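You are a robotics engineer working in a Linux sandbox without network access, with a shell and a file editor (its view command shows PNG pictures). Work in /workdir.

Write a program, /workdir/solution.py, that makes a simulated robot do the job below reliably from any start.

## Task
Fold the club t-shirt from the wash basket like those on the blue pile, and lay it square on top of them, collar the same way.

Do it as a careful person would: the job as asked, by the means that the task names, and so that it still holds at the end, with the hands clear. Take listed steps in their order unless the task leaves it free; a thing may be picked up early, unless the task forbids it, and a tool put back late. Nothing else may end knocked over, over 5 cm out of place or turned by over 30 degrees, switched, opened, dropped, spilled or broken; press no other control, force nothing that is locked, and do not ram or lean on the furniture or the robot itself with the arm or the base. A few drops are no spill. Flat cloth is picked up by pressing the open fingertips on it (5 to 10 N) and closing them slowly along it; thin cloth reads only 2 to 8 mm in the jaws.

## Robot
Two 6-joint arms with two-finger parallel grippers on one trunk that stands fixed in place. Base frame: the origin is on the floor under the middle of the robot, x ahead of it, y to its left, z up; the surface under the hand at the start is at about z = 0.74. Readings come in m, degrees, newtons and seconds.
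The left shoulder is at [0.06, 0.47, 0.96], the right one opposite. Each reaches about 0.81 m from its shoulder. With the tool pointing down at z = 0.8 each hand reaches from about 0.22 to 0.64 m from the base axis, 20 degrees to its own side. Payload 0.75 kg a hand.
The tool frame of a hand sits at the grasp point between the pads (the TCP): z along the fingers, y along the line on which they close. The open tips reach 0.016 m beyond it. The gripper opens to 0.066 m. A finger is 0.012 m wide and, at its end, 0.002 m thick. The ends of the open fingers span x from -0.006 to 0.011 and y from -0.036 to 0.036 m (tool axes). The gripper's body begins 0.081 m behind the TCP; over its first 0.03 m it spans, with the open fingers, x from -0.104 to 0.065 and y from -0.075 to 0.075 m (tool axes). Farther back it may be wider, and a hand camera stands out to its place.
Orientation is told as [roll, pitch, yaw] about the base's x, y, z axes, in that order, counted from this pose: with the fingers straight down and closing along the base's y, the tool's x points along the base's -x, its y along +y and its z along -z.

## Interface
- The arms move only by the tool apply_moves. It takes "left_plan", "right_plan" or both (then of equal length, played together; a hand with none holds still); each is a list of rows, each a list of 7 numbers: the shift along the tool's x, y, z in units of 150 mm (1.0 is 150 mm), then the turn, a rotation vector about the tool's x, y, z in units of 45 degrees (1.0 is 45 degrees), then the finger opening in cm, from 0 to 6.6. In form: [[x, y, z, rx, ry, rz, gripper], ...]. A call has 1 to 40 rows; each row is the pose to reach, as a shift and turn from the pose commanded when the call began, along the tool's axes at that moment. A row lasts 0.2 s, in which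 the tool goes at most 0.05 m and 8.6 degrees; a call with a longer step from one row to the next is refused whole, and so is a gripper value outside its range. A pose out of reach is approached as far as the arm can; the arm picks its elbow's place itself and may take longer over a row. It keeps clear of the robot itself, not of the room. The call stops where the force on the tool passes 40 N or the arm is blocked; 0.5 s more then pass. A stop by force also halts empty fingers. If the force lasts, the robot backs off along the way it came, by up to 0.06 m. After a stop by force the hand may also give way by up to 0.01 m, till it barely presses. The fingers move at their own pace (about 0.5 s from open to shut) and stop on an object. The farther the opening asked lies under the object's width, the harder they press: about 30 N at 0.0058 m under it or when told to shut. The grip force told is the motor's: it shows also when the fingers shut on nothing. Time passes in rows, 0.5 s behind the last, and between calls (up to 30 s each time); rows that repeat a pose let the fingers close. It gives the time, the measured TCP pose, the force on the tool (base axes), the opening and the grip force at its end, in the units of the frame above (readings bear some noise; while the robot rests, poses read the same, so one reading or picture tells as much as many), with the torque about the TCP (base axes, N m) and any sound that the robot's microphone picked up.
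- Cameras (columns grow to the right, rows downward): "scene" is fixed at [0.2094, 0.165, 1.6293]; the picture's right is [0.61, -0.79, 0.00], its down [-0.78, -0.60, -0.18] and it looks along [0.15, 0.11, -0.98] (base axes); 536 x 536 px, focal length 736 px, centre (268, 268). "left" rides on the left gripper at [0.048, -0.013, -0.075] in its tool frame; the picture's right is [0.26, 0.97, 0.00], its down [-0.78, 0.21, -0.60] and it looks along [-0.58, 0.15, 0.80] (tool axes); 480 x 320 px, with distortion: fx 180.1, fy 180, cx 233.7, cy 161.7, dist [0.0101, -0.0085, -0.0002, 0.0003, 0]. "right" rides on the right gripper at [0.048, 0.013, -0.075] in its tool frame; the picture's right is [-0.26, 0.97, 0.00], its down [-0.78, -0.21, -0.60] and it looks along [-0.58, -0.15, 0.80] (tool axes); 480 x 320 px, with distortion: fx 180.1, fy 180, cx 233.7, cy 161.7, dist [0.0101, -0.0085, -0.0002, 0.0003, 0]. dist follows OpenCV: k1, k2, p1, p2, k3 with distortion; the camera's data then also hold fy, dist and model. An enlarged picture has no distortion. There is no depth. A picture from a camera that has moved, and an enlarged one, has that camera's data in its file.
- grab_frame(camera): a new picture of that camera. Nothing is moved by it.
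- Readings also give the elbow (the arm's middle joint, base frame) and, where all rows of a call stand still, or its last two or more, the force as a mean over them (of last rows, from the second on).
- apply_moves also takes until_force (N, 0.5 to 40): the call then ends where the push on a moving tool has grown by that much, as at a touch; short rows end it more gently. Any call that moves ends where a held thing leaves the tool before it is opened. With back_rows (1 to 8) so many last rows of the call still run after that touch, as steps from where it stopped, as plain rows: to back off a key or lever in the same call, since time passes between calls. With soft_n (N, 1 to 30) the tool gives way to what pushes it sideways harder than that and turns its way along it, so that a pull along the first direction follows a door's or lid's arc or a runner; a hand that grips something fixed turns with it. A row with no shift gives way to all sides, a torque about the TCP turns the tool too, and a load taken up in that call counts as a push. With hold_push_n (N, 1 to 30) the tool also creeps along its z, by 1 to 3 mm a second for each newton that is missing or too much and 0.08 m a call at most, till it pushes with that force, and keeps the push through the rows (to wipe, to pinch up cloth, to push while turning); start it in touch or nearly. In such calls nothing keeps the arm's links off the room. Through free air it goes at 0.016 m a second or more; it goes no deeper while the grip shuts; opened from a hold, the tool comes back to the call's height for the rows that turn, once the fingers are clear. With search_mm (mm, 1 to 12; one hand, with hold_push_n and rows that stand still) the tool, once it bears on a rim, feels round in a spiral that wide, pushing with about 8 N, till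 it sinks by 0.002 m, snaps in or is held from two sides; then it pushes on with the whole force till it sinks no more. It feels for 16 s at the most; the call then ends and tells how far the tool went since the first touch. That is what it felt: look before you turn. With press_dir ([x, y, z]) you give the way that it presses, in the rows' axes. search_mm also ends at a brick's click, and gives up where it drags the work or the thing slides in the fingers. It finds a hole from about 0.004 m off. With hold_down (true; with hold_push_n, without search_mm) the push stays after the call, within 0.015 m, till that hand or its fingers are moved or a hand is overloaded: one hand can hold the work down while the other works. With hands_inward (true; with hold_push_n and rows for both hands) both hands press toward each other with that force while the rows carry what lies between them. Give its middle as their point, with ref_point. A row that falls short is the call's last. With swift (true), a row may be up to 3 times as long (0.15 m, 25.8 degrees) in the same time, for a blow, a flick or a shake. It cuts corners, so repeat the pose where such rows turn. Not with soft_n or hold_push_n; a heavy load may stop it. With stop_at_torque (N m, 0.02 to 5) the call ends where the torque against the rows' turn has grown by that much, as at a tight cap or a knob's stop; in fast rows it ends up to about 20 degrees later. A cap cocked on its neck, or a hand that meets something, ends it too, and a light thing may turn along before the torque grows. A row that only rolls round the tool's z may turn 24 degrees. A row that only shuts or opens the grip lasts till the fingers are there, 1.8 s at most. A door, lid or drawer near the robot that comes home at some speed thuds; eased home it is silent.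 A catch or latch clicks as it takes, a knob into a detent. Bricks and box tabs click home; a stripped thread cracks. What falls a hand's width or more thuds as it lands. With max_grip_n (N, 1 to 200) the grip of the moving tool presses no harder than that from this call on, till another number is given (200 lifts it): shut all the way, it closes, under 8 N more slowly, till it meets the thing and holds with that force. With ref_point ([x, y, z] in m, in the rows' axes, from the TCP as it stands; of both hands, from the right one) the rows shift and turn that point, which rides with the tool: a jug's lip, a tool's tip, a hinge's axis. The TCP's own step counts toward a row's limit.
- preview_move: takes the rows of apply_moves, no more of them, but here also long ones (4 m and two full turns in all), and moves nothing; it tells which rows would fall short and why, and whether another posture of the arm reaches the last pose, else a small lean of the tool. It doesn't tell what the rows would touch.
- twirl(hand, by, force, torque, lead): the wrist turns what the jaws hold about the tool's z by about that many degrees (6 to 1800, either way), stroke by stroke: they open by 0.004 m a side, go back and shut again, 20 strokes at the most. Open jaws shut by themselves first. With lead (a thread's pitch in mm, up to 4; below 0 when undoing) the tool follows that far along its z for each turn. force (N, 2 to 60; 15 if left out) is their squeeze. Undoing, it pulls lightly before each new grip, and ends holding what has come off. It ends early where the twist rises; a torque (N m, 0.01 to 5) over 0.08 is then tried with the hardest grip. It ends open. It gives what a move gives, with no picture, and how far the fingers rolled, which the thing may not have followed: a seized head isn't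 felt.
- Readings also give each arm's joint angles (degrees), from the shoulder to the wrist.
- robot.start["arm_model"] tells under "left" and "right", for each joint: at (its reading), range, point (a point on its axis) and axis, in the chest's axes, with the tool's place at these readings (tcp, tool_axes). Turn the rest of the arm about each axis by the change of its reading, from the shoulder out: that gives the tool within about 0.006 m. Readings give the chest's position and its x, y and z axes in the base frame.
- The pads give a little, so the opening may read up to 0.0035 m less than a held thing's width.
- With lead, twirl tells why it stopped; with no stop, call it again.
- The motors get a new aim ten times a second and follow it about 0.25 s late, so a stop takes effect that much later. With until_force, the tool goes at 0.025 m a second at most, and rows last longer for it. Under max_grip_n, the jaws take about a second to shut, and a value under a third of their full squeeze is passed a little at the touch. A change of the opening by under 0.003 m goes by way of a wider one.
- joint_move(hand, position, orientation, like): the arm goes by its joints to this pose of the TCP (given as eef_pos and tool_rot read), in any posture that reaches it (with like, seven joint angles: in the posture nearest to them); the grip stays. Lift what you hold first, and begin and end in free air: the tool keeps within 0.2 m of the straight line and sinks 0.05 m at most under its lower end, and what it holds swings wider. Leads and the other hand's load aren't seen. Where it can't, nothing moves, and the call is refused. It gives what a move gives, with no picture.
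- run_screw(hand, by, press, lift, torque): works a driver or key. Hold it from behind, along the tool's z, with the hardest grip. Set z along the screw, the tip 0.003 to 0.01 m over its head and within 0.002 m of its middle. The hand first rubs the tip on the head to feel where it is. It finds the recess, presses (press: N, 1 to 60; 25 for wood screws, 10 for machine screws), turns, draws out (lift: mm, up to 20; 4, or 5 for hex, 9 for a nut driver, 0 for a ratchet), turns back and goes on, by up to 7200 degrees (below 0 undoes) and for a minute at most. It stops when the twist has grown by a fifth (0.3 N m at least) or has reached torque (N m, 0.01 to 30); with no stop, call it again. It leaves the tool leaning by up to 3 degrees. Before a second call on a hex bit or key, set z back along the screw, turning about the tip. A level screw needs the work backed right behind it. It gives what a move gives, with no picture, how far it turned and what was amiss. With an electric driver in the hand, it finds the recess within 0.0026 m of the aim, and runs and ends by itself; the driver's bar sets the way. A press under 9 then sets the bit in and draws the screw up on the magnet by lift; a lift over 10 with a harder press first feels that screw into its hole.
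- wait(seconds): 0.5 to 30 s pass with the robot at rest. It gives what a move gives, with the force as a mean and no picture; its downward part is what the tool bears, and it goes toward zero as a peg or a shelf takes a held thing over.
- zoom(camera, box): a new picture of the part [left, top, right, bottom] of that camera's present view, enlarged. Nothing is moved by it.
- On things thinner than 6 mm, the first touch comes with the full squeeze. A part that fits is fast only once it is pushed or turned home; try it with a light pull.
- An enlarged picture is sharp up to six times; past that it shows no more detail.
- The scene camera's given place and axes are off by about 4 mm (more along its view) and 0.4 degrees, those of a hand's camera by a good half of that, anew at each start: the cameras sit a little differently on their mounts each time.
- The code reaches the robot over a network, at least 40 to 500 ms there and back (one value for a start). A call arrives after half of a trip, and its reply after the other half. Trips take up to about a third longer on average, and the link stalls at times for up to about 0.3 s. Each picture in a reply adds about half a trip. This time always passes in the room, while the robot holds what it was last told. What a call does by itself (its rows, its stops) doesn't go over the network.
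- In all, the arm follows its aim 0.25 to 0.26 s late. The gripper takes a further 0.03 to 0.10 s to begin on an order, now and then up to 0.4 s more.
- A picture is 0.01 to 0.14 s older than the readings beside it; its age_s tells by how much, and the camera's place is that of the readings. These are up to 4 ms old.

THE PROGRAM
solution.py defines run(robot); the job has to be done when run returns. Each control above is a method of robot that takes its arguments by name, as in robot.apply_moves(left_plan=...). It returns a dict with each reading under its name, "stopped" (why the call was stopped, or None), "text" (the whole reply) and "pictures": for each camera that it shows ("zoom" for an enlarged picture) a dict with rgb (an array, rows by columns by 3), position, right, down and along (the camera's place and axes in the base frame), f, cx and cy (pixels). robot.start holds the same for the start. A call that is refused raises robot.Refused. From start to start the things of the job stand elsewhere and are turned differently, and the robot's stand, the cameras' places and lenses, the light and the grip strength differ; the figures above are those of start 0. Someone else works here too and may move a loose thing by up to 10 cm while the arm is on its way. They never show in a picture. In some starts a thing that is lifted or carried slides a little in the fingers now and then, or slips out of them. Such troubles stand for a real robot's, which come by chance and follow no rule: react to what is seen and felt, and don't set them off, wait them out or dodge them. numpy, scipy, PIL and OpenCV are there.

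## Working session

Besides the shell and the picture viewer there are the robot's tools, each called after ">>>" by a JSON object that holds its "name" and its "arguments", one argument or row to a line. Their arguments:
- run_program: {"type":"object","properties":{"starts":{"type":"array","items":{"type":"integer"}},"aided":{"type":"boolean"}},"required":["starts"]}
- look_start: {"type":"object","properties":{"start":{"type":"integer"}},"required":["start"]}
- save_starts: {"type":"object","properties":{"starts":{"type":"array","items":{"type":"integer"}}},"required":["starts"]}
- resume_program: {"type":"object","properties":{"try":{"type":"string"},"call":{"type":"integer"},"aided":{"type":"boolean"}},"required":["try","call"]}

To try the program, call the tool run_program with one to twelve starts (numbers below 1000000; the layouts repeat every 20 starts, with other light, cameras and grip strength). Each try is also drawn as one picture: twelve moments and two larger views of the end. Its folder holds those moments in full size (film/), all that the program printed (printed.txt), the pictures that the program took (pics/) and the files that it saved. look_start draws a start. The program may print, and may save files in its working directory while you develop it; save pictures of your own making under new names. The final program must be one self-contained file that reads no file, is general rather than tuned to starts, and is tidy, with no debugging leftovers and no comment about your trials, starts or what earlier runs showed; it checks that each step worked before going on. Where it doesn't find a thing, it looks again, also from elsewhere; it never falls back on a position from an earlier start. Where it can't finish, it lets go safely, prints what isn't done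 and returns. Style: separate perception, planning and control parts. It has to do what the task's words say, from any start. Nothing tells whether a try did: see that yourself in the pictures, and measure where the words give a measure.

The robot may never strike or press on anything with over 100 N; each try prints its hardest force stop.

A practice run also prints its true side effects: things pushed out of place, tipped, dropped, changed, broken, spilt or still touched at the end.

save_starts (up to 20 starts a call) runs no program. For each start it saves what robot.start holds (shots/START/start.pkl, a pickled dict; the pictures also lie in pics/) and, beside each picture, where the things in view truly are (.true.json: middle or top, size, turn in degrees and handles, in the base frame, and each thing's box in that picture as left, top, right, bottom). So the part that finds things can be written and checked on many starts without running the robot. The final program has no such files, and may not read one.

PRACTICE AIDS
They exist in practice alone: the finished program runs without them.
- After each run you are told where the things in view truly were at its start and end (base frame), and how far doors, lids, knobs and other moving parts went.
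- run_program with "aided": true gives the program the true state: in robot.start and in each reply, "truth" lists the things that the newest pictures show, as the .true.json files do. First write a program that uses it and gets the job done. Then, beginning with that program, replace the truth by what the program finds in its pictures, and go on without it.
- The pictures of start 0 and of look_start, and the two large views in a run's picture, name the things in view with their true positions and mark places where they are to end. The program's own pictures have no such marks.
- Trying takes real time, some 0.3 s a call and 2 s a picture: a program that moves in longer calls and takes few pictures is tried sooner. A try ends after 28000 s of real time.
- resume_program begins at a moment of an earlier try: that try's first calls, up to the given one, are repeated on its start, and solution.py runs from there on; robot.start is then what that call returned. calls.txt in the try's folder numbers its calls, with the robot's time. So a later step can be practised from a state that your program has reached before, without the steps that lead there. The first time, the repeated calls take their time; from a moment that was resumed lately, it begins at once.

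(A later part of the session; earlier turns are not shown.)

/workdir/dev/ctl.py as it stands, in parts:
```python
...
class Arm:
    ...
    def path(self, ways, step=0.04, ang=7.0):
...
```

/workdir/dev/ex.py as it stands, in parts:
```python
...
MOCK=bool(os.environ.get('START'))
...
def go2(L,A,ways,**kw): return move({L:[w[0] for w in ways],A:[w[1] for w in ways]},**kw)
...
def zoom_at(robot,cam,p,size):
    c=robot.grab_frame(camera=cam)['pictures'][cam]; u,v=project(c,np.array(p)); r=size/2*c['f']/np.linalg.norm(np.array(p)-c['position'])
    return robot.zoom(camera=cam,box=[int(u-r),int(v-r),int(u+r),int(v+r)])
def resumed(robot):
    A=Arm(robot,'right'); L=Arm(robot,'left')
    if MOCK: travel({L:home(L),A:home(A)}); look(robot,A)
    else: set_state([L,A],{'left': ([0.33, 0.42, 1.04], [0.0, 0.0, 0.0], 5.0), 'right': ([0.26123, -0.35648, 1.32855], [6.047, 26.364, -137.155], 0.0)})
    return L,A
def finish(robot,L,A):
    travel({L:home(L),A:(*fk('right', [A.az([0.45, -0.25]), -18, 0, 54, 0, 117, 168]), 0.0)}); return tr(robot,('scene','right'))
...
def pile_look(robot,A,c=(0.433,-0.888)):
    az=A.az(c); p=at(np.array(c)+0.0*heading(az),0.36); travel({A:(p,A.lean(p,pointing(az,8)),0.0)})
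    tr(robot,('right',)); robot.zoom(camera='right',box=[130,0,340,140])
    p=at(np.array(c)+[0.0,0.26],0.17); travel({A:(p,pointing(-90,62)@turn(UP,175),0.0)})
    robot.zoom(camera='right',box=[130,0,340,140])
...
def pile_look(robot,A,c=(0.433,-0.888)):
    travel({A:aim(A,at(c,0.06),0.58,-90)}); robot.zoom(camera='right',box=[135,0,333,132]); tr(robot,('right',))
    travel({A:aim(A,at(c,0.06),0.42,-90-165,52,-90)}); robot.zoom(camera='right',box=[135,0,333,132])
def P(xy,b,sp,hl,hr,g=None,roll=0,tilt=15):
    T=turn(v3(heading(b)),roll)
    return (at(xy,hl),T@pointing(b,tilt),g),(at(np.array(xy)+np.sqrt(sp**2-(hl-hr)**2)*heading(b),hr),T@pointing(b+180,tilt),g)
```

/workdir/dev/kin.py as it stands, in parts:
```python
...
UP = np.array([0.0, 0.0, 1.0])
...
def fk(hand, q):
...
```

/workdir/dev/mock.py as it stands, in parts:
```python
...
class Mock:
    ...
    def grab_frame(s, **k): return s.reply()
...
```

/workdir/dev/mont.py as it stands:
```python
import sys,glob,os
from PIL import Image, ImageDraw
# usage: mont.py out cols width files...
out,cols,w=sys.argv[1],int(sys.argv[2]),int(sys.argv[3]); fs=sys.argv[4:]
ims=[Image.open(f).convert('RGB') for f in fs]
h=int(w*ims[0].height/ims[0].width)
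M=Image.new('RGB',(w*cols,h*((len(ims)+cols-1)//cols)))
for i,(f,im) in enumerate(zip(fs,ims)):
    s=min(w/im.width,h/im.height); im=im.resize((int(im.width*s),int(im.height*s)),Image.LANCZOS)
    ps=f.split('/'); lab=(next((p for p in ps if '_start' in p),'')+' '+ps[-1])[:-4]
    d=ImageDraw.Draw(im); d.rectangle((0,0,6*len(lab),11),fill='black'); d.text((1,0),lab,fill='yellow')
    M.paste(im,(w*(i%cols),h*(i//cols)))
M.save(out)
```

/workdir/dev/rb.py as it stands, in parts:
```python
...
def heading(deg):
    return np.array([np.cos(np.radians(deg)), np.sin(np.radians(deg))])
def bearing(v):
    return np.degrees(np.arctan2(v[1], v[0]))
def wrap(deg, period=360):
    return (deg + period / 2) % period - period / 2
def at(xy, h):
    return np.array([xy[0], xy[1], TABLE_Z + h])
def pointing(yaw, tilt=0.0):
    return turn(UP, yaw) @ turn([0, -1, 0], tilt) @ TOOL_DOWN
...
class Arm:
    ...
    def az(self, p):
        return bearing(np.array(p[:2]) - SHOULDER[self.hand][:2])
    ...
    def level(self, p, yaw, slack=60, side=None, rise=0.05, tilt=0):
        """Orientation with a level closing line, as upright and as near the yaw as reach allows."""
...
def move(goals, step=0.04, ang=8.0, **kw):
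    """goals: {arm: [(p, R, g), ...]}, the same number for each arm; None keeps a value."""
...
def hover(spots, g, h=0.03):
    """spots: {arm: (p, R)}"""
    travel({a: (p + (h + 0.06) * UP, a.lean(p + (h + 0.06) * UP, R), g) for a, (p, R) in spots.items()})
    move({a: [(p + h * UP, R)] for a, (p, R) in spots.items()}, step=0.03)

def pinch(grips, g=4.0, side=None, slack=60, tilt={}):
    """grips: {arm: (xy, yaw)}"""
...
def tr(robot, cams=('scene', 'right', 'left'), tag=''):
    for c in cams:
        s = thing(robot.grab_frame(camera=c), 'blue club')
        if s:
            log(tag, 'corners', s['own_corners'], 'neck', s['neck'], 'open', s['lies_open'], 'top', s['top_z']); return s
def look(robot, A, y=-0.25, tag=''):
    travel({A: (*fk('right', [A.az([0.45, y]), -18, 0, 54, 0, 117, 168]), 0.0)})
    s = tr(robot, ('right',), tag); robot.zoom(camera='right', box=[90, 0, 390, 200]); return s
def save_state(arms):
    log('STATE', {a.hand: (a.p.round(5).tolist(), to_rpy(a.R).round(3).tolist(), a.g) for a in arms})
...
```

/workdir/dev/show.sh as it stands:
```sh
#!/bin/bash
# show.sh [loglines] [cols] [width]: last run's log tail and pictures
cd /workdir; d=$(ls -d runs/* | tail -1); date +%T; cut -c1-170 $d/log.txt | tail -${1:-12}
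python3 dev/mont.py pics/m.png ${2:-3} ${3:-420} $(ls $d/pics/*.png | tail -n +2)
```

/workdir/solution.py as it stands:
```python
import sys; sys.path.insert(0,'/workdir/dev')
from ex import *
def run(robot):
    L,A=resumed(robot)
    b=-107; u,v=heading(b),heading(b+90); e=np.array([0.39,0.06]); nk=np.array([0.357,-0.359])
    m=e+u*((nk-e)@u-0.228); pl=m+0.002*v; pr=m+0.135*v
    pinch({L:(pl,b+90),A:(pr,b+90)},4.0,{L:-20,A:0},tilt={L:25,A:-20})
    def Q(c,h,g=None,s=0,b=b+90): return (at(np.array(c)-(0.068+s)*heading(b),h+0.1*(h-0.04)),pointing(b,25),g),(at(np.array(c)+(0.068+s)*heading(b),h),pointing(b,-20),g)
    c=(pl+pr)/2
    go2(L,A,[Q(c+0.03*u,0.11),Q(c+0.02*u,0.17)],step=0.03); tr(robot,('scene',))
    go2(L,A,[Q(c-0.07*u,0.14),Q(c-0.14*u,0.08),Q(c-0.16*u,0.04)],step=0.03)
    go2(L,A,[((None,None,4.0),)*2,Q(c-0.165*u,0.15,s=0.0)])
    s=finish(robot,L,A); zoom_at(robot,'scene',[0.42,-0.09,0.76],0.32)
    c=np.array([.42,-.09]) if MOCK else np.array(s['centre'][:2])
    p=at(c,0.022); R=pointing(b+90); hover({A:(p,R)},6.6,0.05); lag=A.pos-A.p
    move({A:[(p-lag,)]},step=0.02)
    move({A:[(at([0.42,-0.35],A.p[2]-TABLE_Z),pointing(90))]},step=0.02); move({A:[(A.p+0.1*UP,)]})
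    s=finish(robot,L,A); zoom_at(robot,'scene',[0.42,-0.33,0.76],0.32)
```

```bash
cd /workdir && cat runs/026_start12/log.txt | cut -c1-170 | head -40; cat runs/026_start12/solution.py 2>/dev/null; cat runs/028_start12/solution.py 2>/dev/null; cat dev/vis.py dev/top.py
```

```text
166.3 l [ 0.336 -0.049  0.843] e[-12  -2 -18] F[-2  4  0] tilt 2 gap 39.9 t2 
166.3 r [ 0.45  -0.401  0.843] e[-1  1  0] F[0 1 0] tilt 0 gap 39.9 t2 
167.7 l [ 0.336 -0.049  0.783] e[-8 -2 -7] F[ 1 -1  0] tilt 2 gap 39.9 t1 
167.7 r [ 0.45  -0.401  0.783] e[-1  0 -1] F[0 0 1] tilt 0 gap 39.9 t1 
169.1 l [ 0.344 -0.048  0.762] e[-11  -1  -4] F[-3  5  6] tilt 2 gap 39.8 t4 
169.1 r [ 0.451 -0.4    0.756] e[-2  0  2] F[-4  0 14] tilt 0 gap 40.5 t4 
174.9 l [ 0.344 -0.048  0.762] e[-7 -1 -5] F[0 0 6] tilt 2 gap 3.7 t37 
174.9 r [ 0.451 -0.4    0.756] e[2 1 1] F[-2  0 10] tilt 0 gap 4.3 t37 
178.5 l [0.25 0.06 1.12] e[ -2  -6 -20] F[ 0  0 -1] tilt 15 gap 3.7 t20 
178.5 r [ 0.25 -0.32  1.14] e[ -3  -3 -10] F[0 0 1] tilt 15 gap 4.1 t20 
181.9 l [0.48 0.06 0.92] e[ -9  -1 -13] F[-3  3  0] tilt 15 gap 3.7 t12 
181.9 r [ 0.48 -0.32  0.94] e[-9  2 -8] F[-2  0  0] tilt 15 gap 4.1 t12 
184.6 l [0.307 0.06  0.845] e[ -3   1 -12] F[ 1 -2 -1] tilt 16 gap 3.7 t12 
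184.6 r [ 0.307 -0.321  0.855] e[-2 -2 -3] F[ 1  1 -1] tilt 16 gap 4.1 t12 
186.8 l [0.285 0.06  0.77 ] e[-3  2 -1] F[ 0 -2  0] tilt 18 gap 3.7 t8 
186.8 r [ 0.285 -0.321  0.77 ] e[-3 -2 -3] F[-1 -1  1] tilt 12 gap 4.1 t8 
189.5 l [0.27 0.07 0.89] e[-11   3 -16] F[ 0  0 -2] tilt 15 gap 39.8 t9 
189.5 r [ 0.27  -0.331  0.89 ] e[-7 -3 -8] F[ 0  0 -2] tilt 15 gap 40.1 t9 
193.1 l [0.33 0.42 1.04] e[-2 -6 -3] F[2 0 1] tilt 0 gap 49.6 t2 
193.1 r [ 0.261 -0.356  1.329] e[ -2   3 -10] F[-1 -1 -1] tilt 27 gap 0.0 t2 
 corners [[0.29, 0.071, 0.742], [0.351, 0.065, 0.742], [0.276, -0.253, 0.741], [0.321, -0.272, 0.746]] neck [0.356, -0.355, 0.742] open 0.49 top 0.77
import sys; sys.path.insert(0,'/workdir/dev')
from ex import *
def run(robot):
    L,A=resumed(robot)
    u,v=heading(-69),heading(21)
    pl=np.array([0.41,-0.004])+0.016*u-0.085*v; pr=np.array([0.56,-0.396])-0.104*v-0.035*u
    pinch({L:(pl,-69),A:(pr,111)},4.0,{L:-80,A:100})
    sp=np.linalg.norm((L.p-A.p)[:2])+0.012; y=0.06
    go2(L,A,[P([.38,0.02],-77,sp,.2,.2),P([.25,y],-90,sp,.38,.40)])
    ws=[P([.25,y],-90,sp,.30,.35),P([.48,y],-90,sp,.18,.20)]
    go2(L,A,ws,step=0.03); robot.grab_frame(camera='left')
    ws=[P([.45-.165*np.sin(t),y],-90,sp,.03+.15*np.cos(t),.03+.17*np.cos(t),roll=np.degrees(t)/9) for t in np.radians([0,20,40,60,75,90])]
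    go2(L,A,ws[:4],step=0.03); robot.grab_frame(camera='left')
    go2(L,A,ws[4:],step=0.03); robot.grab_frame(camera='left')
    go2(L,A,[((None,None,4.0),)*2,P([.27,y+.01],-90,sp+.02,.15,.15)])
    s=finish(robot,L,A); zoom_at(robot,'scene',[0.37,-0.13,0.76],0.5)
import sys; sys.path.insert(0,'/workdir/dev')
from ex import *
def run(robot):
    L,A=resumed(robot)
    u,v=heading(-69),heading(21)
    pl=np.array([0.41,-0.004])+0.016*u-0.085*v; pr=np.array([0.56,-0.396])-0.102*v-0.035*u
    pinch({L:(pl,-69),A:(pr,111)},4.0,{L:-80,A:100})
    sp=np.linalg.norm((L.p-A.p)[:2])+0.012; b=-107; u,v=heading(b),heading(b+90); e=np.array([0.39,0.06])
    go2(L,A,[P([.38,0.02],-77,sp,.2,.2),P([.33,0.07],-100,sp,.38,.40)])
    go2(L,A,[P([.33,0.07],-100,sp,.30,.35),P(e+0.21*v,b,sp,.19,.215),P(e+0.15*v,b,sp,.12,.145),P(e+0.07*v,b,sp,.065,.08),P(e,b,sp,.03,.035,roll=10)],step=0.03); robot.grab_frame(camera='left')
    go2(L,A,[((None,None,4.0),)*2,P(e-0.015*v-0.01*u,b,sp+.02,.15,.15)])
    s=finish(robot,L,A); nk=np.array(s['neck'][:2])
    m=e+u*(0.18 if MOCK else (nk-e)@u-0.222); pl=m+0.002*v; pr=m+0.15*v
    pinch({L:(pl,b+90),A:(pr,b+90)},5.0,{L:-20,A:0},tilt={L:25,A:-20}); robot.grab_frame(camera='right')
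    def Q(y,h,g=None,s=0): return (at([0.30-s,y],h),pointing(-10,25),g),(at([0.452+s,y],h),pointing(0,-20),g)
    go2(L,A,[((L.p+[-0.015,-0.03,0.12],),(A.p+[-0.015,-0.03,0.12],)),Q(-0.19,0.28)],step=0.03); tr(robot,('scene',)); robot.grab_frame(camera='left')
    go2(L,A,[Q(-0.15,0.22),Q(0.06,0.04)],step=0.03); robot.grab_frame(camera='right')
    go2(L,A,[((None,None,4.0),)*2,Q(0.07,0.15,s=0.02)])
    s=finish(robot,L,A); zoom_at(robot,'scene',[0.37,-0.05,0.76],0.32)
import numpy as np, cv2
def project(cam, P):
    d = np.asarray(P, float) - cam['position']
    z = d @ cam['along']; x = d @ cam['right'] / np.maximum(z,1e-6); y = d @ cam['down'] / np.maximum(z,1e-6)
    if cam.get('dist') is not None:
        k1, k2, p1, p2, k3 = cam['dist']; r2 = np.minimum(x * x + y * y, 3.5); k = 1 + k1 * r2 + k2 * r2 * r2
        x, y = x * k + 2 * p1 * x * y + p2 * (r2 + 2 * x * x), y * k + p1 * (r2 + 2 * y * y) + 2 * p2 * x * y
    return np.stack([np.where(z > 0.01, cam['cx'] + cam['f'] * x, -1e4), cam['cy'] + cam.get('fy', cam['f']) * y], -1)
def topview(cam, x0, x1, y0, y1, res, z=0.74, grid=True):
    X, Y = np.meshgrid(np.arange(x1, x0, -res), np.arange(y1, y0, -res), indexing='ij')
    uv = project(cam, np.stack([X, Y, X * 0 + z], -1)).astype(np.float32)
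    im = cv2.remap(np.ascontiguousarray(cam['rgb']), uv[..., 0]-0.5, uv[..., 1]-0.5, cv2.INTER_LINEAR)
    if grid:
        for x in np.arange(np.ceil(x0 * 10) / 10, x1, 0.1):
            for y in np.arange(np.ceil(y0 * 10) / 10, y1, 0.1):
                cv2.circle(im, (int((y1 - y) / res), int((x1 - x) / res)), 1, (255, 0, 0), -1)
            cv2.putText(im, f'{x:.1f}', (0, int((x1 - x) / res)), 0, 0.35, (255, 0, 255))
        for y in np.arange(np.ceil(y0 * 10) / 10, y1, 0.1):
            cv2.putText(im, f'{y:.1f}', (int((y1 - y) / res) - 12, 10), 0, 0.35, (255, 0, 255))
    return im
import json
from PIL import Image
def load(f):
    c = {k: (np.array(v) if isinstance(v, list) else v) for k, v in json.load(open(f[:-4] + '.json')).items()}
    c['rgb'] = np.array(Image.open(f).convert('RGB')); return c
def save(f, im): cv2.imwrite(f, im[..., ::-1] if im.ndim == 3 else im)
import sys,glob; sys.path.insert(0,'/workdir/dev')
from vis import *
# top.py cols res x0 x1 y0 y1 files
cols=int(sys.argv[1]); res,x0,x1,y0,y1=map(float,sys.argv[2:7]); ims=[]
for f in sys.argv[7:]:
    im=topview(load(f),x0,x1,y0,y1,res); im=(255*(im/255.)**0.75).astype(np.uint8)
    cv2.putText(im,f.split('/')[-3]+' '+f.split('/')[-1][:3],(25,im.shape[0]-4),0,0.4,(255,255,0)); ims.append(im)
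while len(ims)%cols: ims.append(ims[0]*0)
save('/workdir/pics/m.png',np.vstack([np.hstack(ims[i:i+cols]) for i in range(0,len(ims),cols)]))
```

```bash
cd /workdir && cat >> dev/ex.py <<'E'
def shove(a,c,b,c2,b2,h=0.024,yaw=None,g=6.6):
    """press at c with closing axis along bearing b, take to c2,b2"""
    mid=a.az((np.array(c)+c2)/2); d=wrap(b2-b); y0=mid+wrap(b+90+d/2-mid,180)-d/2 if yaw is None else yaw
    p=at(c,h); R=a.level(p,y0,0,side=y0); hover({a:(p,R)},g,0.05); lag=a.pos-a.p
    move({a:[(p-lag,)]},step=0.02); p2=at(c2,h)
    move({a:[(p2-lag,a.level(p2,y0+d,0,side=y0+d))]},step=0.025); move({a:[(a.p+0.08*UP,)]})
E
cat > solution.py <<'E'
import sys; sys.path.insert(0,'/workdir/dev')
from ex import *
def run(robot):
    L,A=resumed(robot)
    shove(A,[0.423,-0.342],10,[0.425,-0.62],90)
    s=look(robot,A,-0.6); c=np.array([0.425,-0.62]) if MOCK else np.array(s['centre'][:2])
    pinch({A:(c+[0,-0.115],0)},5.0); robot.grab_frame(camera='right')
    move({A:[(at([0.43,-0.76],0.11),),(at([0.43,-0.85],0.11),)]},step=0.025); robot.grab_frame(camera='right')
    e=at([0.433,-0.995],0.075)
    move({A:[(e+0.02*UP,A.level(e,0,15)),(e,),(None,None,4.0),(e+0.1*UP,)]},step=0.025)
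    pile_look(robot,A); save_state([L,A])
    s=tr(robot,('right',)); c=np.array([0.433,-0.888]) if MOCK else np.array(s['centre'][:2])
    shove(A,c,90,[0.433,-0.888],0,h=0.042+0.024)
    pile_look(robot,A); save_state([L,A])
E
python3 -W ignore dev/mock.py 12
```

```text
12 ok 50
```

>>> {"name": "resume_program", "arguments": {
  "try": "029_start12",
  "call": 102,
  "aided": true
}}

```text
start 12: the program ran to its end; ended at 280 s after 32 calls; force stops 0; side effects: none; picture: runs/030_start12/film.png
truly, at the start (base frame, m): blue club t-shirt middle [0.43, -0.129, 0.776], its own corners (two of the hem, then the upper outer ends) [[0.413, -0.168, 0.746], [0.409, -0.109, 0.745], [0.379, -0.053, 0.745], [0.48, -0.166, 0.745]], the middle of its top edge [0.428, -0.065, 0.769], 20% lying open; wash basket middle [0.421, -0.13, 0.77], turned -75.0 degrees
truly, at the end (base frame, m): blue club t-shirt middle [0.431, -0.634, 0.754], its own corners (two of the hem, then the upper outer ends) [[0.455, -0.661, 0.741], [0.455, -0.652, 0.741], [0.514, -0.587, 0.741], [0.422, -0.583, 0.746]], the middle of its top edge [0.432, -0.501, 0.742], 28% lying open; folded blue t-shirt middle [0.433, -0.888, 0.771], turned -89.0 degrees; wash basket middle [0.686, -0.626, 0.77], turned -91.0 degrees; folded blue t-shirt middle [0.431, -0.885, 0.75], turned -91.0 degrees
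```

```bash
cd /workdir && dev/show.sh 40 3 420
```

```text
23:52:07
231.6 r [ 0.423 -0.342  0.874] e[-10   1  -2] F[0 1 0] tilt 0 gap 65.6 t1 
233.0 r [ 0.423 -0.342  0.814] e[-4  2 -1] F[0 0 0] tilt 0 gap 65.6 t1 
234.4 r [ 0.427 -0.344  0.765] e[-4  3  1] F[-2  1 10] tilt 0 gap 65.6 t4 
237.6 r [ 0.429 -0.622  0.765] e[ 3 10  0] F[-2  5 14] tilt 0 gap 64.9 t29 
239.0 r [ 0.429 -0.622  0.845] e[ -5   8 -15] F[-1  0 -1] tilt 0 gap 65.6 t9 
241.9 r [ 0.279 -0.543  1.329] e[  2  -5 -11] F[ 0  0 -2] tilt 27 gap 0.0 t2 
 corners [[0.454, -0.64, 0.741], [0.454, -0.631, 0.741], [0.514, -0.567, 0.741], [0.423, -0.56, 0.745]] neck [0.433, -0.476, 0.742] open 0.28 top 0.782
245.7 r [ 0.43  -0.726  0.843] e[ 1  5 -5] F[ 0 -1  0] tilt 0 gap 49.6 t2 
247.1 r [ 0.43  -0.726  0.783] e[-1  6 -6] F[ 0 -1  0] tilt 0 gap 49.6 t2 
248.3 r [ 0.43  -0.732  0.761] e[ 0 10 -1] F[-3  2 13] tilt 0 gap 50.0 t8 
249.7 r [ 0.43  -0.732  0.761] e[ 2  8 -1] F[-1  3 10] tilt 0 gap 0.0 t11 
252.5 r [ 0.43 -0.85  0.85] e[ -4   5 -15] F[-1  3  0] tilt 0 gap 0.0 t9 
256.7 r [ 0.433 -0.995  0.915] e[ -5   3 -34] F[ 0  1 -1] tilt 26 gap 39.9 t3 
258.7 r [ 0.324 -0.74   1.266] e[ -4  -9 -14] F[ 1 -1  2] tilt 20 gap 0.0 t1 
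 corners [[0.455, -0.661, 0.741], [0.455, -0.652, 0.741], [0.514, -0.587, 0.741], [0.422, -0.583, 0.746]] neck [0.432, -0.501, 0.742] open 0.28 top 0.782
262.9 r [ 0.434 -0.62   1.012] e[-2  0 -5] F[0 0 0] tilt 52 gap 0.0 t2 
STATE {'left': ([0.33, 0.42, 1.04], [0.0, 0.0, 0.0], 5.0), 'right': ([0.4339, -0.6199, 1.01176], [18.329, 49.567, 113.52], 0.0)}
 corners [[0.455, -0.661, 0.741], [0.455, -0.652, 0.741], [0.514, -0.587, 0.741], [0.422, -0.583, 0.746]] neck [0.432, -0.501, 0.742] open 0.28 top 0.782
265.8 r [ 0.431 -0.634  0.916] e[-6  5 -9] F[-1  0  0] tilt 0 gap 66.0 t1 
267.2 r [ 0.431 -0.634  0.856] e[ 0  4 -5] F[0 0 1] tilt 0 gap 66.0 t1 
268.6 r [ 0.431 -0.638  0.811] e[-1  4 -6] F[-1 -1  0] tilt 0 gap 66.0 t1 
271.8 r [ 0.433 -0.892  0.811] e[ -4   8 -14] F[-2  3  0] tilt 0 gap 66.0 t2 
273.2 r [ 0.433 -0.892  0.891] e[ -3   6 -31] F[-1 -1 -1] tilt 0 gap 66.0 t1 
275.0 r [ 0.324 -0.74   1.266] e[  1  -4 -20] F[ 0  0 -1] tilt 20 gap 0.0 t1 
 corners [[0.455, -0.661, 0.741], [0.455, -0.652, 0.741], [0.514, -0.587, 0.741], [0.422, -0.583, 0.746]] neck [0.432, -0.501, 0.742] open 0.28 top 0.782
279.1 r [ 0.434 -0.62   1.012] e[-2 -2 -5] F[0 1 0] tilt 52 gap 0.0 t2 
STATE {'left': ([0.33, 0.42, 1.04], [0.0, 0.0, 0.0], 5.0), 'right': ([0.4339, -0.6199, 1.01176], [18.329, 49.567, 113.52], 0.0)}
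```

View /workdir/pics/m.png

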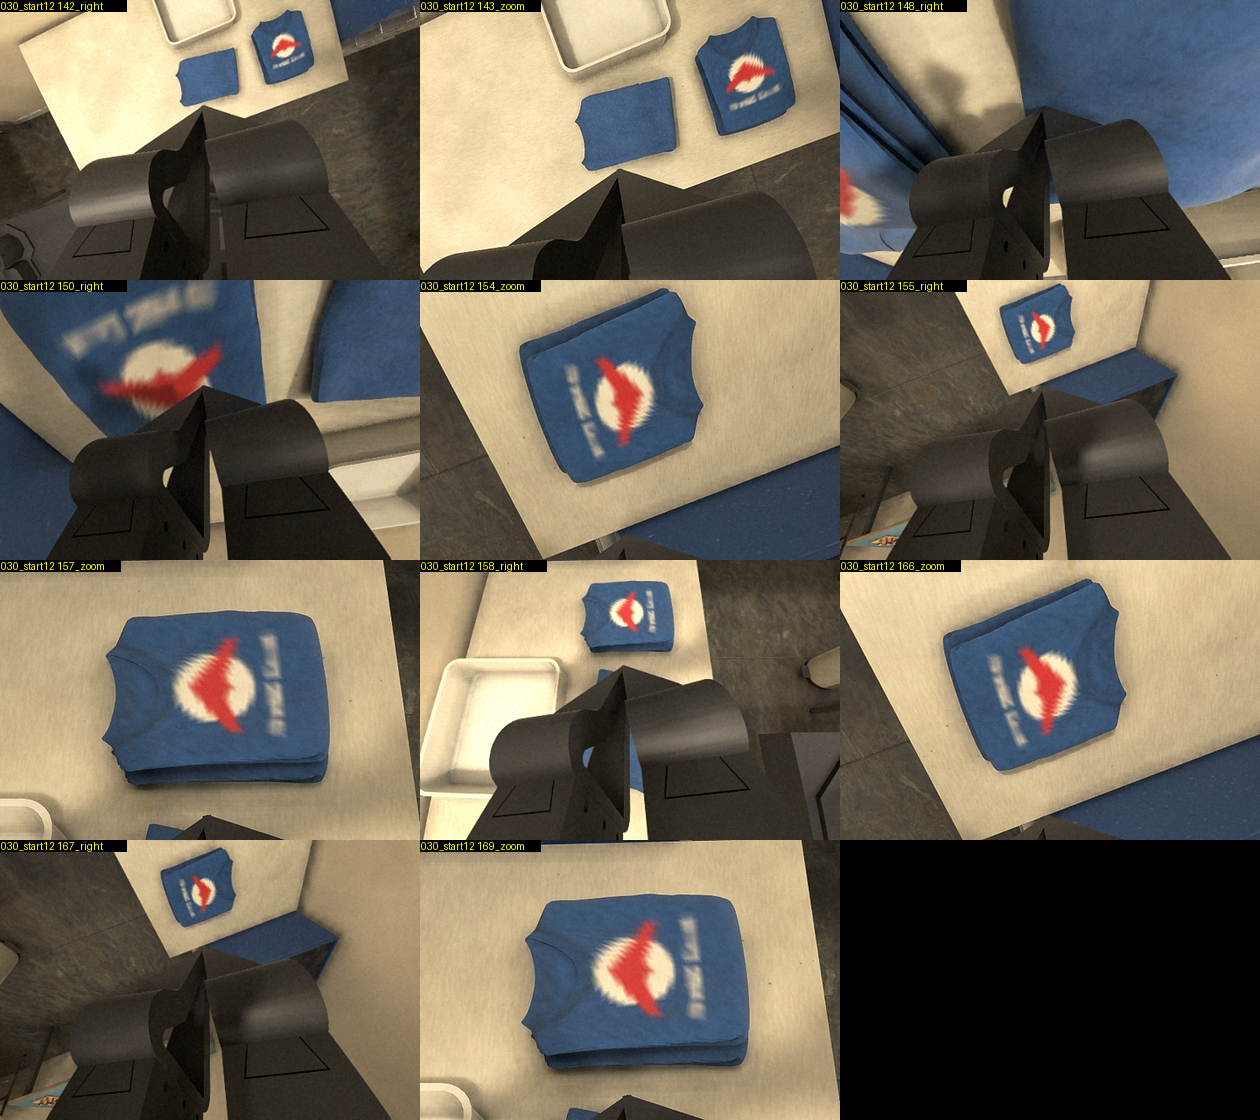

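```bash
cd /workdir && sed -n 107,112p runs/030_start12/calls.txt && cat > solution.py <<'E'
import sys; sys.path.insert(0,'/workdir/dev')
from ex import *
def run(robot):
    L,A=resumed(robot)
    if not MOCK: A.p,A.R=fk('right', [A.az([0.45, -0.6]), -18, 0, 54, 0, 117, 168])
    pinch({A:(np.array([0.43,-0.705]),0)},5.0); robot.grab_frame(camera='right')
    if A.gap<0.001: return
    move({A:[(at([0.43,-0.75],0.12),),(at([0.43,-0.85],0.12),)]},step=0.025); robot.grab_frame(camera='right')
    e=at([0.433,-0.985],0.075)
    move({A:[(e+0.02*UP,A.level(e,0,15)),(e,),(None,None,4.0),(e+0.1*UP,)]},step=0.025)
    pile_look(robot,A); save_state([L,A])
    s=tr(robot,('right',)); c=np.array([0.433,-0.888]) if MOCK else np.array(s['centre'][:2])
    shove(A,c,90,[0.433,-0.888],0,h=0.042+0.026)
    pile_look(robot,A); save_state([L,A])
E
python3 -W ignore dev/mock.py 12
```

```text
107 239.0 s apply_moves
108 241.9 s apply_moves
109 242.2 s grab_frame
110 242.7 s zoom
111 245.7 s apply_moves
112 247.1 s apply_moves
12 ok 38
```

>>> {"name": "resume_program", "arguments": {
  "try": "030_start12",
  "call": 110,
  "aided": true
}}

```text
start 12: the program ran to its end; ended at 280 s after 24 calls; force stops 0; side effects: none; picture: runs/031_start12/film.png
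truly, at the start (base frame, m): blue club t-shirt middle [0.43, -0.129, 0.776], its own corners (two of the hem, then the upper outer ends) [[0.413, -0.168, 0.746], [0.409, -0.109, 0.745], [0.379, -0.053, 0.745], [0.48, -0.166, 0.745]], the middle of its top edge [0.428, -0.065, 0.769], 20% lying open; wash basket middle [0.421, -0.13, 0.77], turned -75.0 degrees
truly, at the end (base frame, m): blue club t-shirt middle [0.436, -0.891, 0.794], its own corners (two of the hem, then the upper outer ends) [[0.487, -0.836, 0.79], [0.482, -0.829, 0.793], [0.53, -0.865, 0.792], [0.456, -0.843, 0.799]], the middle of its top edge [0.501, -0.815, 0.783], 25% lying open; folded blue t-shirt middle [0.433, -0.888, 0.771], turned -89.0 degrees; wash basket middle [0.686, -0.626, 0.77], turned -91.0 degrees; folded blue t-shirt middle [0.431, -0.885, 0.75], turned -91.0 degrees
```

```bash
cd /workdir && dev/show.sh 40 3 420
```

```text
23:56:00
245.7 r [ 0.43  -0.705  0.843] e[ 1  4 -4] F[0 0 0] tilt 0 gap 49.6 t2 
247.1 r [ 0.43  -0.705  0.783] e[-1  5 -5] F[ 0 -1  0] tilt 0 gap 49.6 t2 
248.3 r [ 0.431 -0.71   0.76 ] e[1 9 1] F[-4  4 17] tilt 0 gap 50.0 t6 
249.9 r [ 0.431 -0.71   0.76 ] e[4 5 2] F[ 0  2 13] tilt 0 gap 3.7 t12 
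253.2 r [ 0.43 -0.85  0.86] e[ -3   7 -15] F[-3  2 -1] tilt 0 gap 3.6 t16 
257.3 r [ 0.433 -0.985  0.915] e[ -6   4 -37] F[ 0  0 -2] tilt 22 gap 39.4 t20 
259.5 r [ 0.324 -0.74   1.266] e[ -5  -9 -15] F[ 2 -2  2] tilt 20 gap 0.0 t1 
 corners [[0.464, -0.819, 0.789], [0.457, -0.813, 0.791], [0.51, -0.826, 0.791], [0.417, -0.836, 0.799]] neck [0.419, -0.785, 0.766] open 0.26 top 0.816
263.5 r [ 0.434 -0.62   1.012] e[-2  1 -5] F[0 0 1] tilt 52 gap 0.0 t2 
STATE {'left': ([0.33, 0.42, 1.04], [0.0, 0.0, 0.0], 5.0), 'right': ([0.4339, -0.6199, 1.01176], [18.329, 49.567, 113.52], 0.0)}
 corners [[0.464, -0.819, 0.789], [0.457, -0.813, 0.791], [0.51, -0.826, 0.791], [0.417, -0.836, 0.799]] neck [0.419, -0.785, 0.766] open 0.26 top 0.816
266.5 r [ 0.431 -0.885  0.918] e[-10   6 -15] F[-3  2 -1] tilt 0 gap 65.6 t1 
267.9 r [ 0.431 -0.885  0.858] e[ -3   3 -11] F[ 1 -2  1] tilt 0 gap 65.6 t1 
269.1 r [ 0.434 -0.888  0.819] e[ -4   4 -10] F[-1  1  2] tilt 0 gap 65.8 t3 
272.3 r [ 0.436 -0.891  0.819] e[ -3   5 -11] F[-2  2  2] tilt 0 gap 65.5 t27 
273.7 r [ 0.436 -0.891  0.899] e[ -4   4 -31] F[ 0 -1 -1] tilt 0 gap 65.6 t10 
275.5 r [ 0.324 -0.74   1.266] e[  1  -4 -20] F[0 0 0] tilt 20 gap 0.0 t5 
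 corners [[0.487, -0.836, 0.79], [0.482, -0.829, 0.793], [0.53, -0.865, 0.792], [0.456, -0.843, 0.799]] neck [0.501, -0.815, 0.783] open 0.25 top 0.825
279.6 r [ 0.434 -0.62   1.012] e[-1 -2 -5] F[0 1 1] tilt 52 gap 0.0 t2 
STATE {'left': ([0.33, 0.42, 1.04], [0.0, 0.0, 0.0], 5.0), 'right': ([0.4339, -0.6199, 1.01176], [18.329, 49.567, 113.52], 0.0)}
```

View /workdir/pics/m.png

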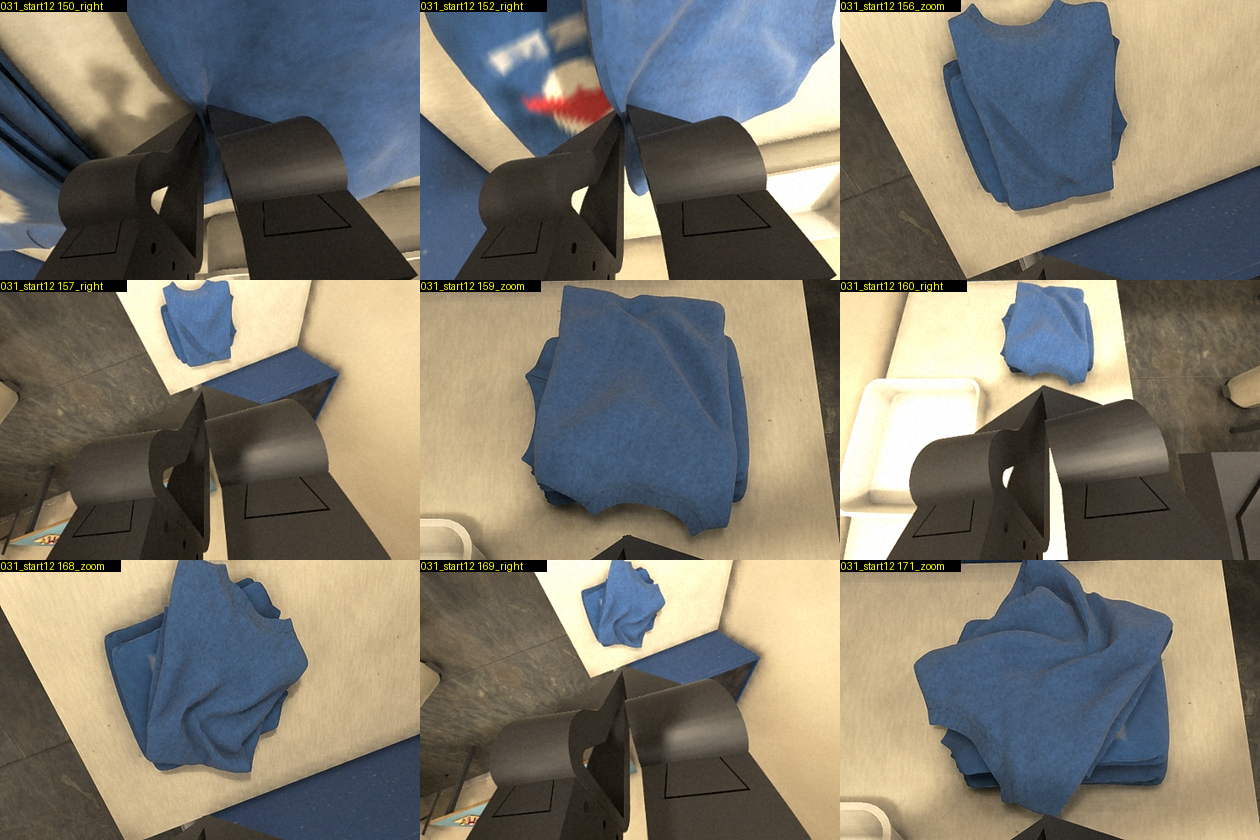

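```bash
cd /workdir
cat > solution.py <<'E'
import sys; sys.path.insert(0,'/workdir/dev')
from ex import *
def run(robot):
    L,A=resumed(robot)
    u,v=heading(-69),heading(21)
    pl=np.array([0.41,-0.004])+0.016*u-0.085*v; pr=np.array([0.56,-0.396])-0.102*v-0.035*u
    pinch({L:(pl,-69),A:(pr,111)},4.0,{L:-80,A:100})
    sp=np.linalg.norm((L.p-A.p)[:2])+0.012; b=-90; u,v=heading(b),heading(b+90); e=np.array([0.28,-0.02])
    go2(L,A,[P([.38,0.0],-77,sp,.2,.2),P([.28,-.02],b,sp,.38,.40)])
    go2(L,A,[P([.28,-.02],b,sp,.30,.35),P(e+0.27*v,b,sp,.19,.215)],step=0.03); tr(robot,('left',))
    go2(L,A,[P(e+0.19*v,b,sp,.15,.175)],step=0.03); tr(robot,('left',))
    go2(L,A,[P(e+0.10*v,b,sp,.085,.105)],step=0.03); tr(robot,('left',))
    go2(L,A,[P(e,b,sp,.03,.035,roll=10)],step=0.03); tr(robot,('left',))
    go2(L,A,[((None,None,4.0),)*2,P(e-0.015*v-0.01*u,b,sp+.02,.15,.15)])
    s=finish(robot,L,A); zoom_at(robot,'scene',[0.37,-0.2,0.76],0.5)
    nk=np.array([.37,-.44]) if MOCK else np.array(s['neck'][:2])
    m=nk-0.205*u
    pinch({A:(m,0)},5.0)
    move({A:[(at(m+0.03*u,0.11),),(at(m+0.02*u,0.165),)]},step=0.03); tr(robot,('scene',))
    move({A:[(at(m-0.07*u,0.135),),(at(m-0.16*u,0.085),),(at(m-0.28*u,0.035),),(None,None,4.0),(at(m-0.29*u,0.13),)]},step=0.03)
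    s=finish(robot,L,A); zoom_at(robot,'scene',[0.37,-0.05,0.76],0.32)
E
python3 -W ignore dev/mock.py 12
```

```text
12 ok 49
```

>>> {"name": "resume_program", "arguments": {
  "try": "018_start12",
  "call": 71,
  "aided": true
}}

```text
start 12: the program ran to its end; ended at 217 s after 29 calls; force stops 0; side effects: none; picture: runs/032_start12/film.png
truly, at the start (base frame, m): blue club t-shirt middle [0.43, -0.129, 0.776], its own corners (two of the hem, then the upper outer ends) [[0.413, -0.168, 0.746], [0.409, -0.109, 0.745], [0.379, -0.053, 0.745], [0.48, -0.166, 0.745]], the middle of its top edge [0.428, -0.065, 0.769], 20% lying open; wash basket middle [0.421, -0.13, 0.77], turned -75.0 degrees
truly, at the end (base frame, m): blue club t-shirt middle [0.368, -0.043, 0.762], its own corners (two of the hem, then the upper outer ends) [[0.273, 0.018, 0.742], [0.371, -0.009, 0.741], [0.344, -0.108, 0.741], [0.402, -0.103, 0.746]], the middle of its top edge [0.376, -0.13, 0.742], 24% lying open
```

```bash
cd /workdir && dev/show.sh 50 3 420
```

```text
00:01:18
166.3 l [ 0.336 -0.049  0.843] e[-12  -2 -17] F[-2  4  0] tilt 2 gap 39.9 t3 
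166.3 r [ 0.452 -0.4    0.843] e[-1  1  0] F[0 1 0] tilt 0 gap 39.9 t3 
167.7 l [ 0.336 -0.049  0.783] e[-8 -2 -6] F[ 1 -1  0] tilt 2 gap 39.9 t1 
167.7 r [ 0.452 -0.4    0.783] e[-1  0 -1] F[0 0 1] tilt 0 gap 39.9 t1 
169.1 l [ 0.344 -0.048  0.762] e[-11  -1  -4] F[-3  4  6] tilt 2 gap 39.8 t4 
169.1 r [ 0.453 -0.4    0.756] e[-2  1  1] F[-3  0 14] tilt 0 gap 40.5 t4 
174.9 l [ 0.344 -0.048  0.762] e[-7 -2 -5] F[ 0 -1  8] tilt 2 gap 3.7 t31 
174.9 r [ 0.453 -0.4    0.756] e[2 1 1] F[-3 -1 12] tilt 0 gap 3.7 t31 
178.3 l [ 0.28 -0.02  1.12] e[ -2  -4 -12] F[-3  3 -2] tilt 17 gap 3.7 t18 
178.3 r [ 0.28  -0.401  1.14 ] e[-4 -3 -7] F[-1  0 -2] tilt 15 gap 3.6 t18 
182.0 l [ 0.55 -0.02  0.93] e[-10  -1 -17] F[-4  4 -1] tilt 33 gap 3.7 t19 
182.0 r [ 0.55  -0.4    0.955] e[-5  5 -7] F[-3  0 -1] tilt 15 gap 3.6 t19 
 corners [[0.539, -0.01, 0.847], [0.447, -0.023, 0.746], [0.368, -0.35, 0.745], [0.508, -0.358, 0.815]] neck [0.538, -0.433, 0.852] open 0.39 top 0.95
184.0 l [ 0.47 -0.02  0.89] e[ -5   2 -14] F[-3  4  0] tilt 17 gap 3.7 t5 
184.0 r [ 0.47  -0.4    0.915] e[ -3   2 -10] F[ 2  1 -1] tilt 15 gap 3.6 t5 
 corners [[0.451, -0.01, 0.807], [0.446, -0.02, 0.745], [0.369, -0.35, 0.745], [0.453, -0.359, 0.767]] neck [0.476, -0.422, 0.8] open 0.31 top 0.907
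186.1 l [ 0.38  -0.02   0.825] e[ -8   4 -22] F[ 2 -3 -2] tilt 15 gap 3.7 t7 
186.1 r [ 0.38  -0.401  0.845] e[-1  0 -7] F[ 1  0 -1] tilt 15 gap 3.6 t7 
 corners [[0.362, -0.01, 0.744], [0.443, -0.018, 0.742], [0.368, -0.35, 0.742], [0.433, -0.359, 0.745]] neck [0.431, -0.427, 0.753] open 0.44 top 0.839
188.6 l [ 0.28 -0.02  0.77] e[-3  1 -9] F[ 3 -3  3] tilt 18 gap 3.7 t9 
188.6 r [ 0.28  -0.401  0.775] e[ 1  0 -1] F[1 0 1] tilt 18 gap 3.6 t9 
 corners [[0.317, -0.008, 0.742], [0.376, -0.014, 0.741], [0.333, -0.345, 0.741], [0.391, -0.354, 0.745]] neck [0.37, -0.431, 0.742] open 0.53 top 0.774
191.8 l [ 0.265 -0.01   0.89 ] e[-10   4 -21] F[ 0  0 -1] tilt 15 gap 39.8 t11 
191.8 r [ 0.265 -0.411  0.89 ] e[-7  1 -6] F[0 1 0] tilt 15 gap 39.6 t11 
195.2 l [0.33 0.42 1.04] e[-3 -4 -2] F[ 2 -1  1] tilt 0 gap 49.6 t4 
195.2 r [ 0.261 -0.356  1.329] e[-2 -5 -6] F[ 0 -1 -1] tilt 27 gap 0.0 t4 
 corners [[0.325, -0.009, 0.742], [0.376, -0.015, 0.741], [0.332, -0.345, 0.741], [0.392, -0.353, 0.745]] neck [0.37, -0.43, 0.742] open 0.55 top 0.764
199.5 r [ 0.37  -0.225  0.843] e[-3 -1 -3] F[0 0 1] tilt 0 gap 50.3 t2 
200.9 r [ 0.37  -0.225  0.783] e[-1  0 -1] F[0 0 1] tilt 0 gap 50.3 t1 
202.9 r [ 0.371 -0.225  0.756] e[-1  1  1] F[-2 -1 13] tilt 0 gap 49.8 t5 
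206.1 r [ 0.371 -0.225  0.756] e[1 1 1] F[-1  0  9] tilt 0 gap 4.1 t17 
208.2 r [ 0.37  -0.245  0.905] e[ -5  -6 -13] F[ 0  0 -1] tilt 0 gap 3.9 t10 
 corners [[0.295, -0.098, 0.742], [0.366, -0.132, 0.742], [0.338, -0.305, 0.741], [0.398, -0.301, 0.749]] neck [0.38, -0.36, 0.742] open 0.3 top 0.896
213.3 r [0.37  0.065 0.87 ] e[ -1  -5 -27] F[ 0  0 -1] tilt 8 gap 39.9 t27 
215.9 l [0.33 0.42 1.04] e[-4 -4 -2] F[-1 -1  0] tilt 0 gap 49.6 t4 
215.9 r [ 0.261 -0.356  1.329] e[-10   5  -7] F[1 0 2] tilt 27 gap 0.0 t4 
 corners [[0.273, 0.018, 0.742], [0.371, -0.009, 0.741], [0.344, -0.108, 0.741], [0.402, -0.103, 0.746]] neck [0.376, -0.13, 0.742] open 0.24 top 0.799
```

View /workdir/pics/m.png

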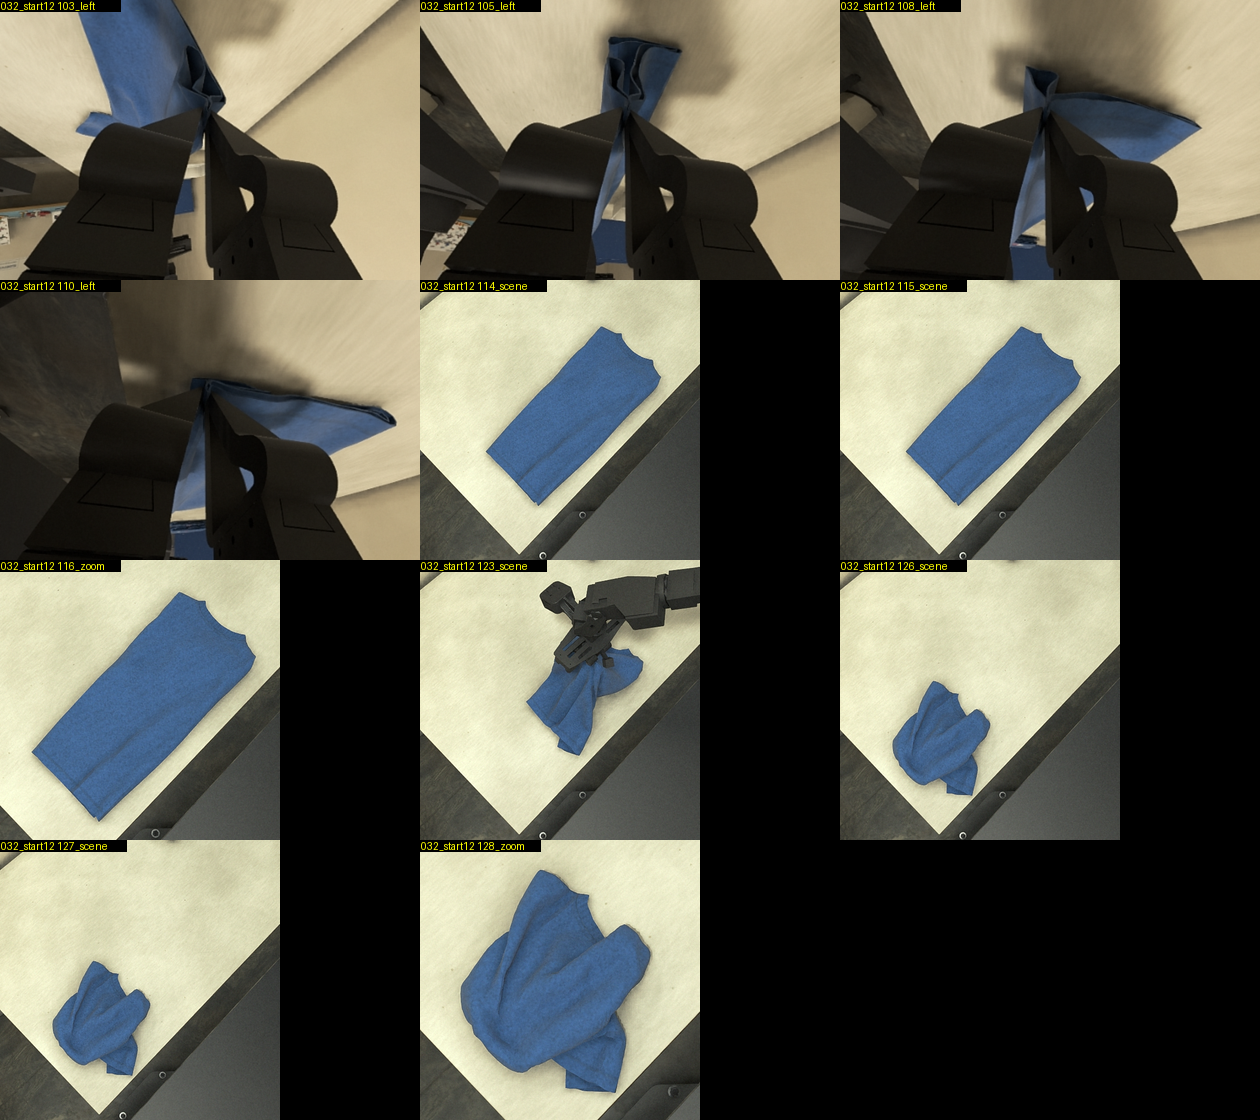

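```bash
cd /workdir
grep -n zoom runs/032_start12/calls.txt | tail -2; cat > solution.py <<'E'
import sys; sys.path.insert(0,'/workdir/dev')
from ex import *
def run(robot):
    L,A=resumed(robot)
    shove(A,[0.368,-0.245],-90,[0.56,-0.03],0,h=0.022)
    s=finish(robot,L,A); zoom_at(robot,'scene',[0.52,-0.05,0.76],0.5)
    nk=np.array([.745,-.03]) if MOCK else np.array(s['neck'][:2]); c=np.array([.55,-.03]) if MOCK else np.array(s['centre'][:2])
    b=bearing(nk-c); u,v=heading(b),heading(b+90); m=nk-0.21*u; w=0.068
    pinch({L:(m+w*v,b+90),A:(m-w*v,b+90)},4.0,{L:-90,A:90},slack=10,tilt={L:25,A:25})
    def Q(c,h,g=None,s=0): return (at(c+(w+s)*v,h),pointing(b-90,25),g),(at(c-(w+s)*v,h),pointing(b+90,25),g)
    go2(L,A,[Q(m+0.03*u,0.11),Q(m+0.02*u,0.17)],step=0.03); tr(robot,('scene',))
    go2(L,A,[Q(m-0.07*u,0.14),Q(m-0.15*u,0.09)],step=0.03); tr(robot,('left',))
    go2(L,A,[Q(m-0.21*u,0.06),Q(m-0.27*u,0.035)],step=0.03)
    go2(L,A,[((None,None,4.0),)*2,Q(m-0.272*u,0.14,s=0.04)])
    s=finish(robot,L,A); zoom_at(robot,'scene',[0.37,-0.05,0.76],0.32)
E
python3 -W ignore dev/mock.py 12
```

```text
89:89 196.7 s zoom
100:100 217.2 s zoom
12 FAIL OutOfReach('right', array([ 0.56 , -0.03 ,  0.762]), 'level') [5]
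```

```bash
cd /workdir && sed -i 's/\[0.56,-0.03\],0,h=0.022)/[0.56,-0.03],0,h=0.022,yaw=-50)/' solution.py && python3 -W ignore dev/mock.py 12
```

```text
12 ok 37
```

>>> {"name": "resume_program", "arguments": {
  "try": "032_start12",
  "call": 89,
  "aided": true
}}

```text
start 12: the program crashed; ended at 210 s after 9 calls; force stops 0; side effects: none; picture: runs/033_start12/film.png
truly, at the start (base frame, m): blue club t-shirt middle [0.43, -0.129, 0.776], its own corners (two of the hem, then the upper outer ends) [[0.413, -0.168, 0.746], [0.409, -0.109, 0.745], [0.379, -0.053, 0.745], [0.48, -0.166, 0.745]], the middle of its top edge [0.428, -0.065, 0.769], 20% lying open; wash basket middle [0.421, -0.13, 0.77], turned -75.0 degrees
truly, at the end (base frame, m): blue club t-shirt middle [0.558, -0.059, 0.749], its own corners (two of the hem, then the upper outer ends) [[0.338, -0.02, 0.742], [0.385, 0.035, 0.742], [0.61, -0.131, 0.741], [0.666, -0.102, 0.75]], the middle of its top edge [0.69, -0.175, 0.742], 47% lying open
Traceback (most recent call last):
  File "solution.py", line 6, in run
    s=finish(robot,L,A); zoom_at(robot,'scene',[0.52,-0.05,0.76],0.5)
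                         ~~~~~~~^^^^^^^^^^^^^^^^^^^^^^^^^^^^^^^^^^^^^
  File "/workdir/dev/ex.py", line 48, in zoom_at
    return robot.zoom(camera=cam,box=[int(u-r),int(v-r),int(u+r),int(v+r)])
           ~~~~~~~~~~^^^^^^^^^^^^^^^^^^^^^^^^^^^^^^^^^^^^^^^^^^^^^^^^^^^^^^
Refused: -94 is not a number from 0 to 536
```

```bash
cd /workdir && dev/show.sh 50 3 420
```

```text
00:04:56
198.9 r [ 0.368 -0.245  0.872] e[-3 -5 -1] F[0 1 1] tilt 0 gap 66.0 t2 
200.3 r [ 0.368 -0.245  0.812] e[-1 -3 -1] F[0 0 1] tilt 0 gap 66.0 t1 
201.8 r [ 0.369 -0.242  0.763] e[ 0 -2 -3] F[0 0 2] tilt 0 gap 66.0 t2 
205.0 r [ 0.561 -0.027  0.763] e[-4  1 -5] F[-4 -2  4] tilt 26 gap 66.0 t14 
206.4 r [ 0.561 -0.027  0.843] e[ -8  -3 -30] F[ 1  1 -1] tilt 26 gap 66.0 t7 
209.1 l [0.33 0.42 1.04] e[-4 -4 -2] F[ 0 -1  0] tilt 0 gap 49.6 t2 
209.1 r [ 0.261 -0.356  1.329] e[-1  1 -4] F[0 0 2] tilt 27 gap 0.0 t2 
 corners [[0.338, -0.02, 0.742], [0.385, 0.035, 0.742], [0.61, -0.131, 0.741], [0.666, -0.102, 0.75]] neck [0.69, -0.175, 0.742] open 0.47 top 0.785
```

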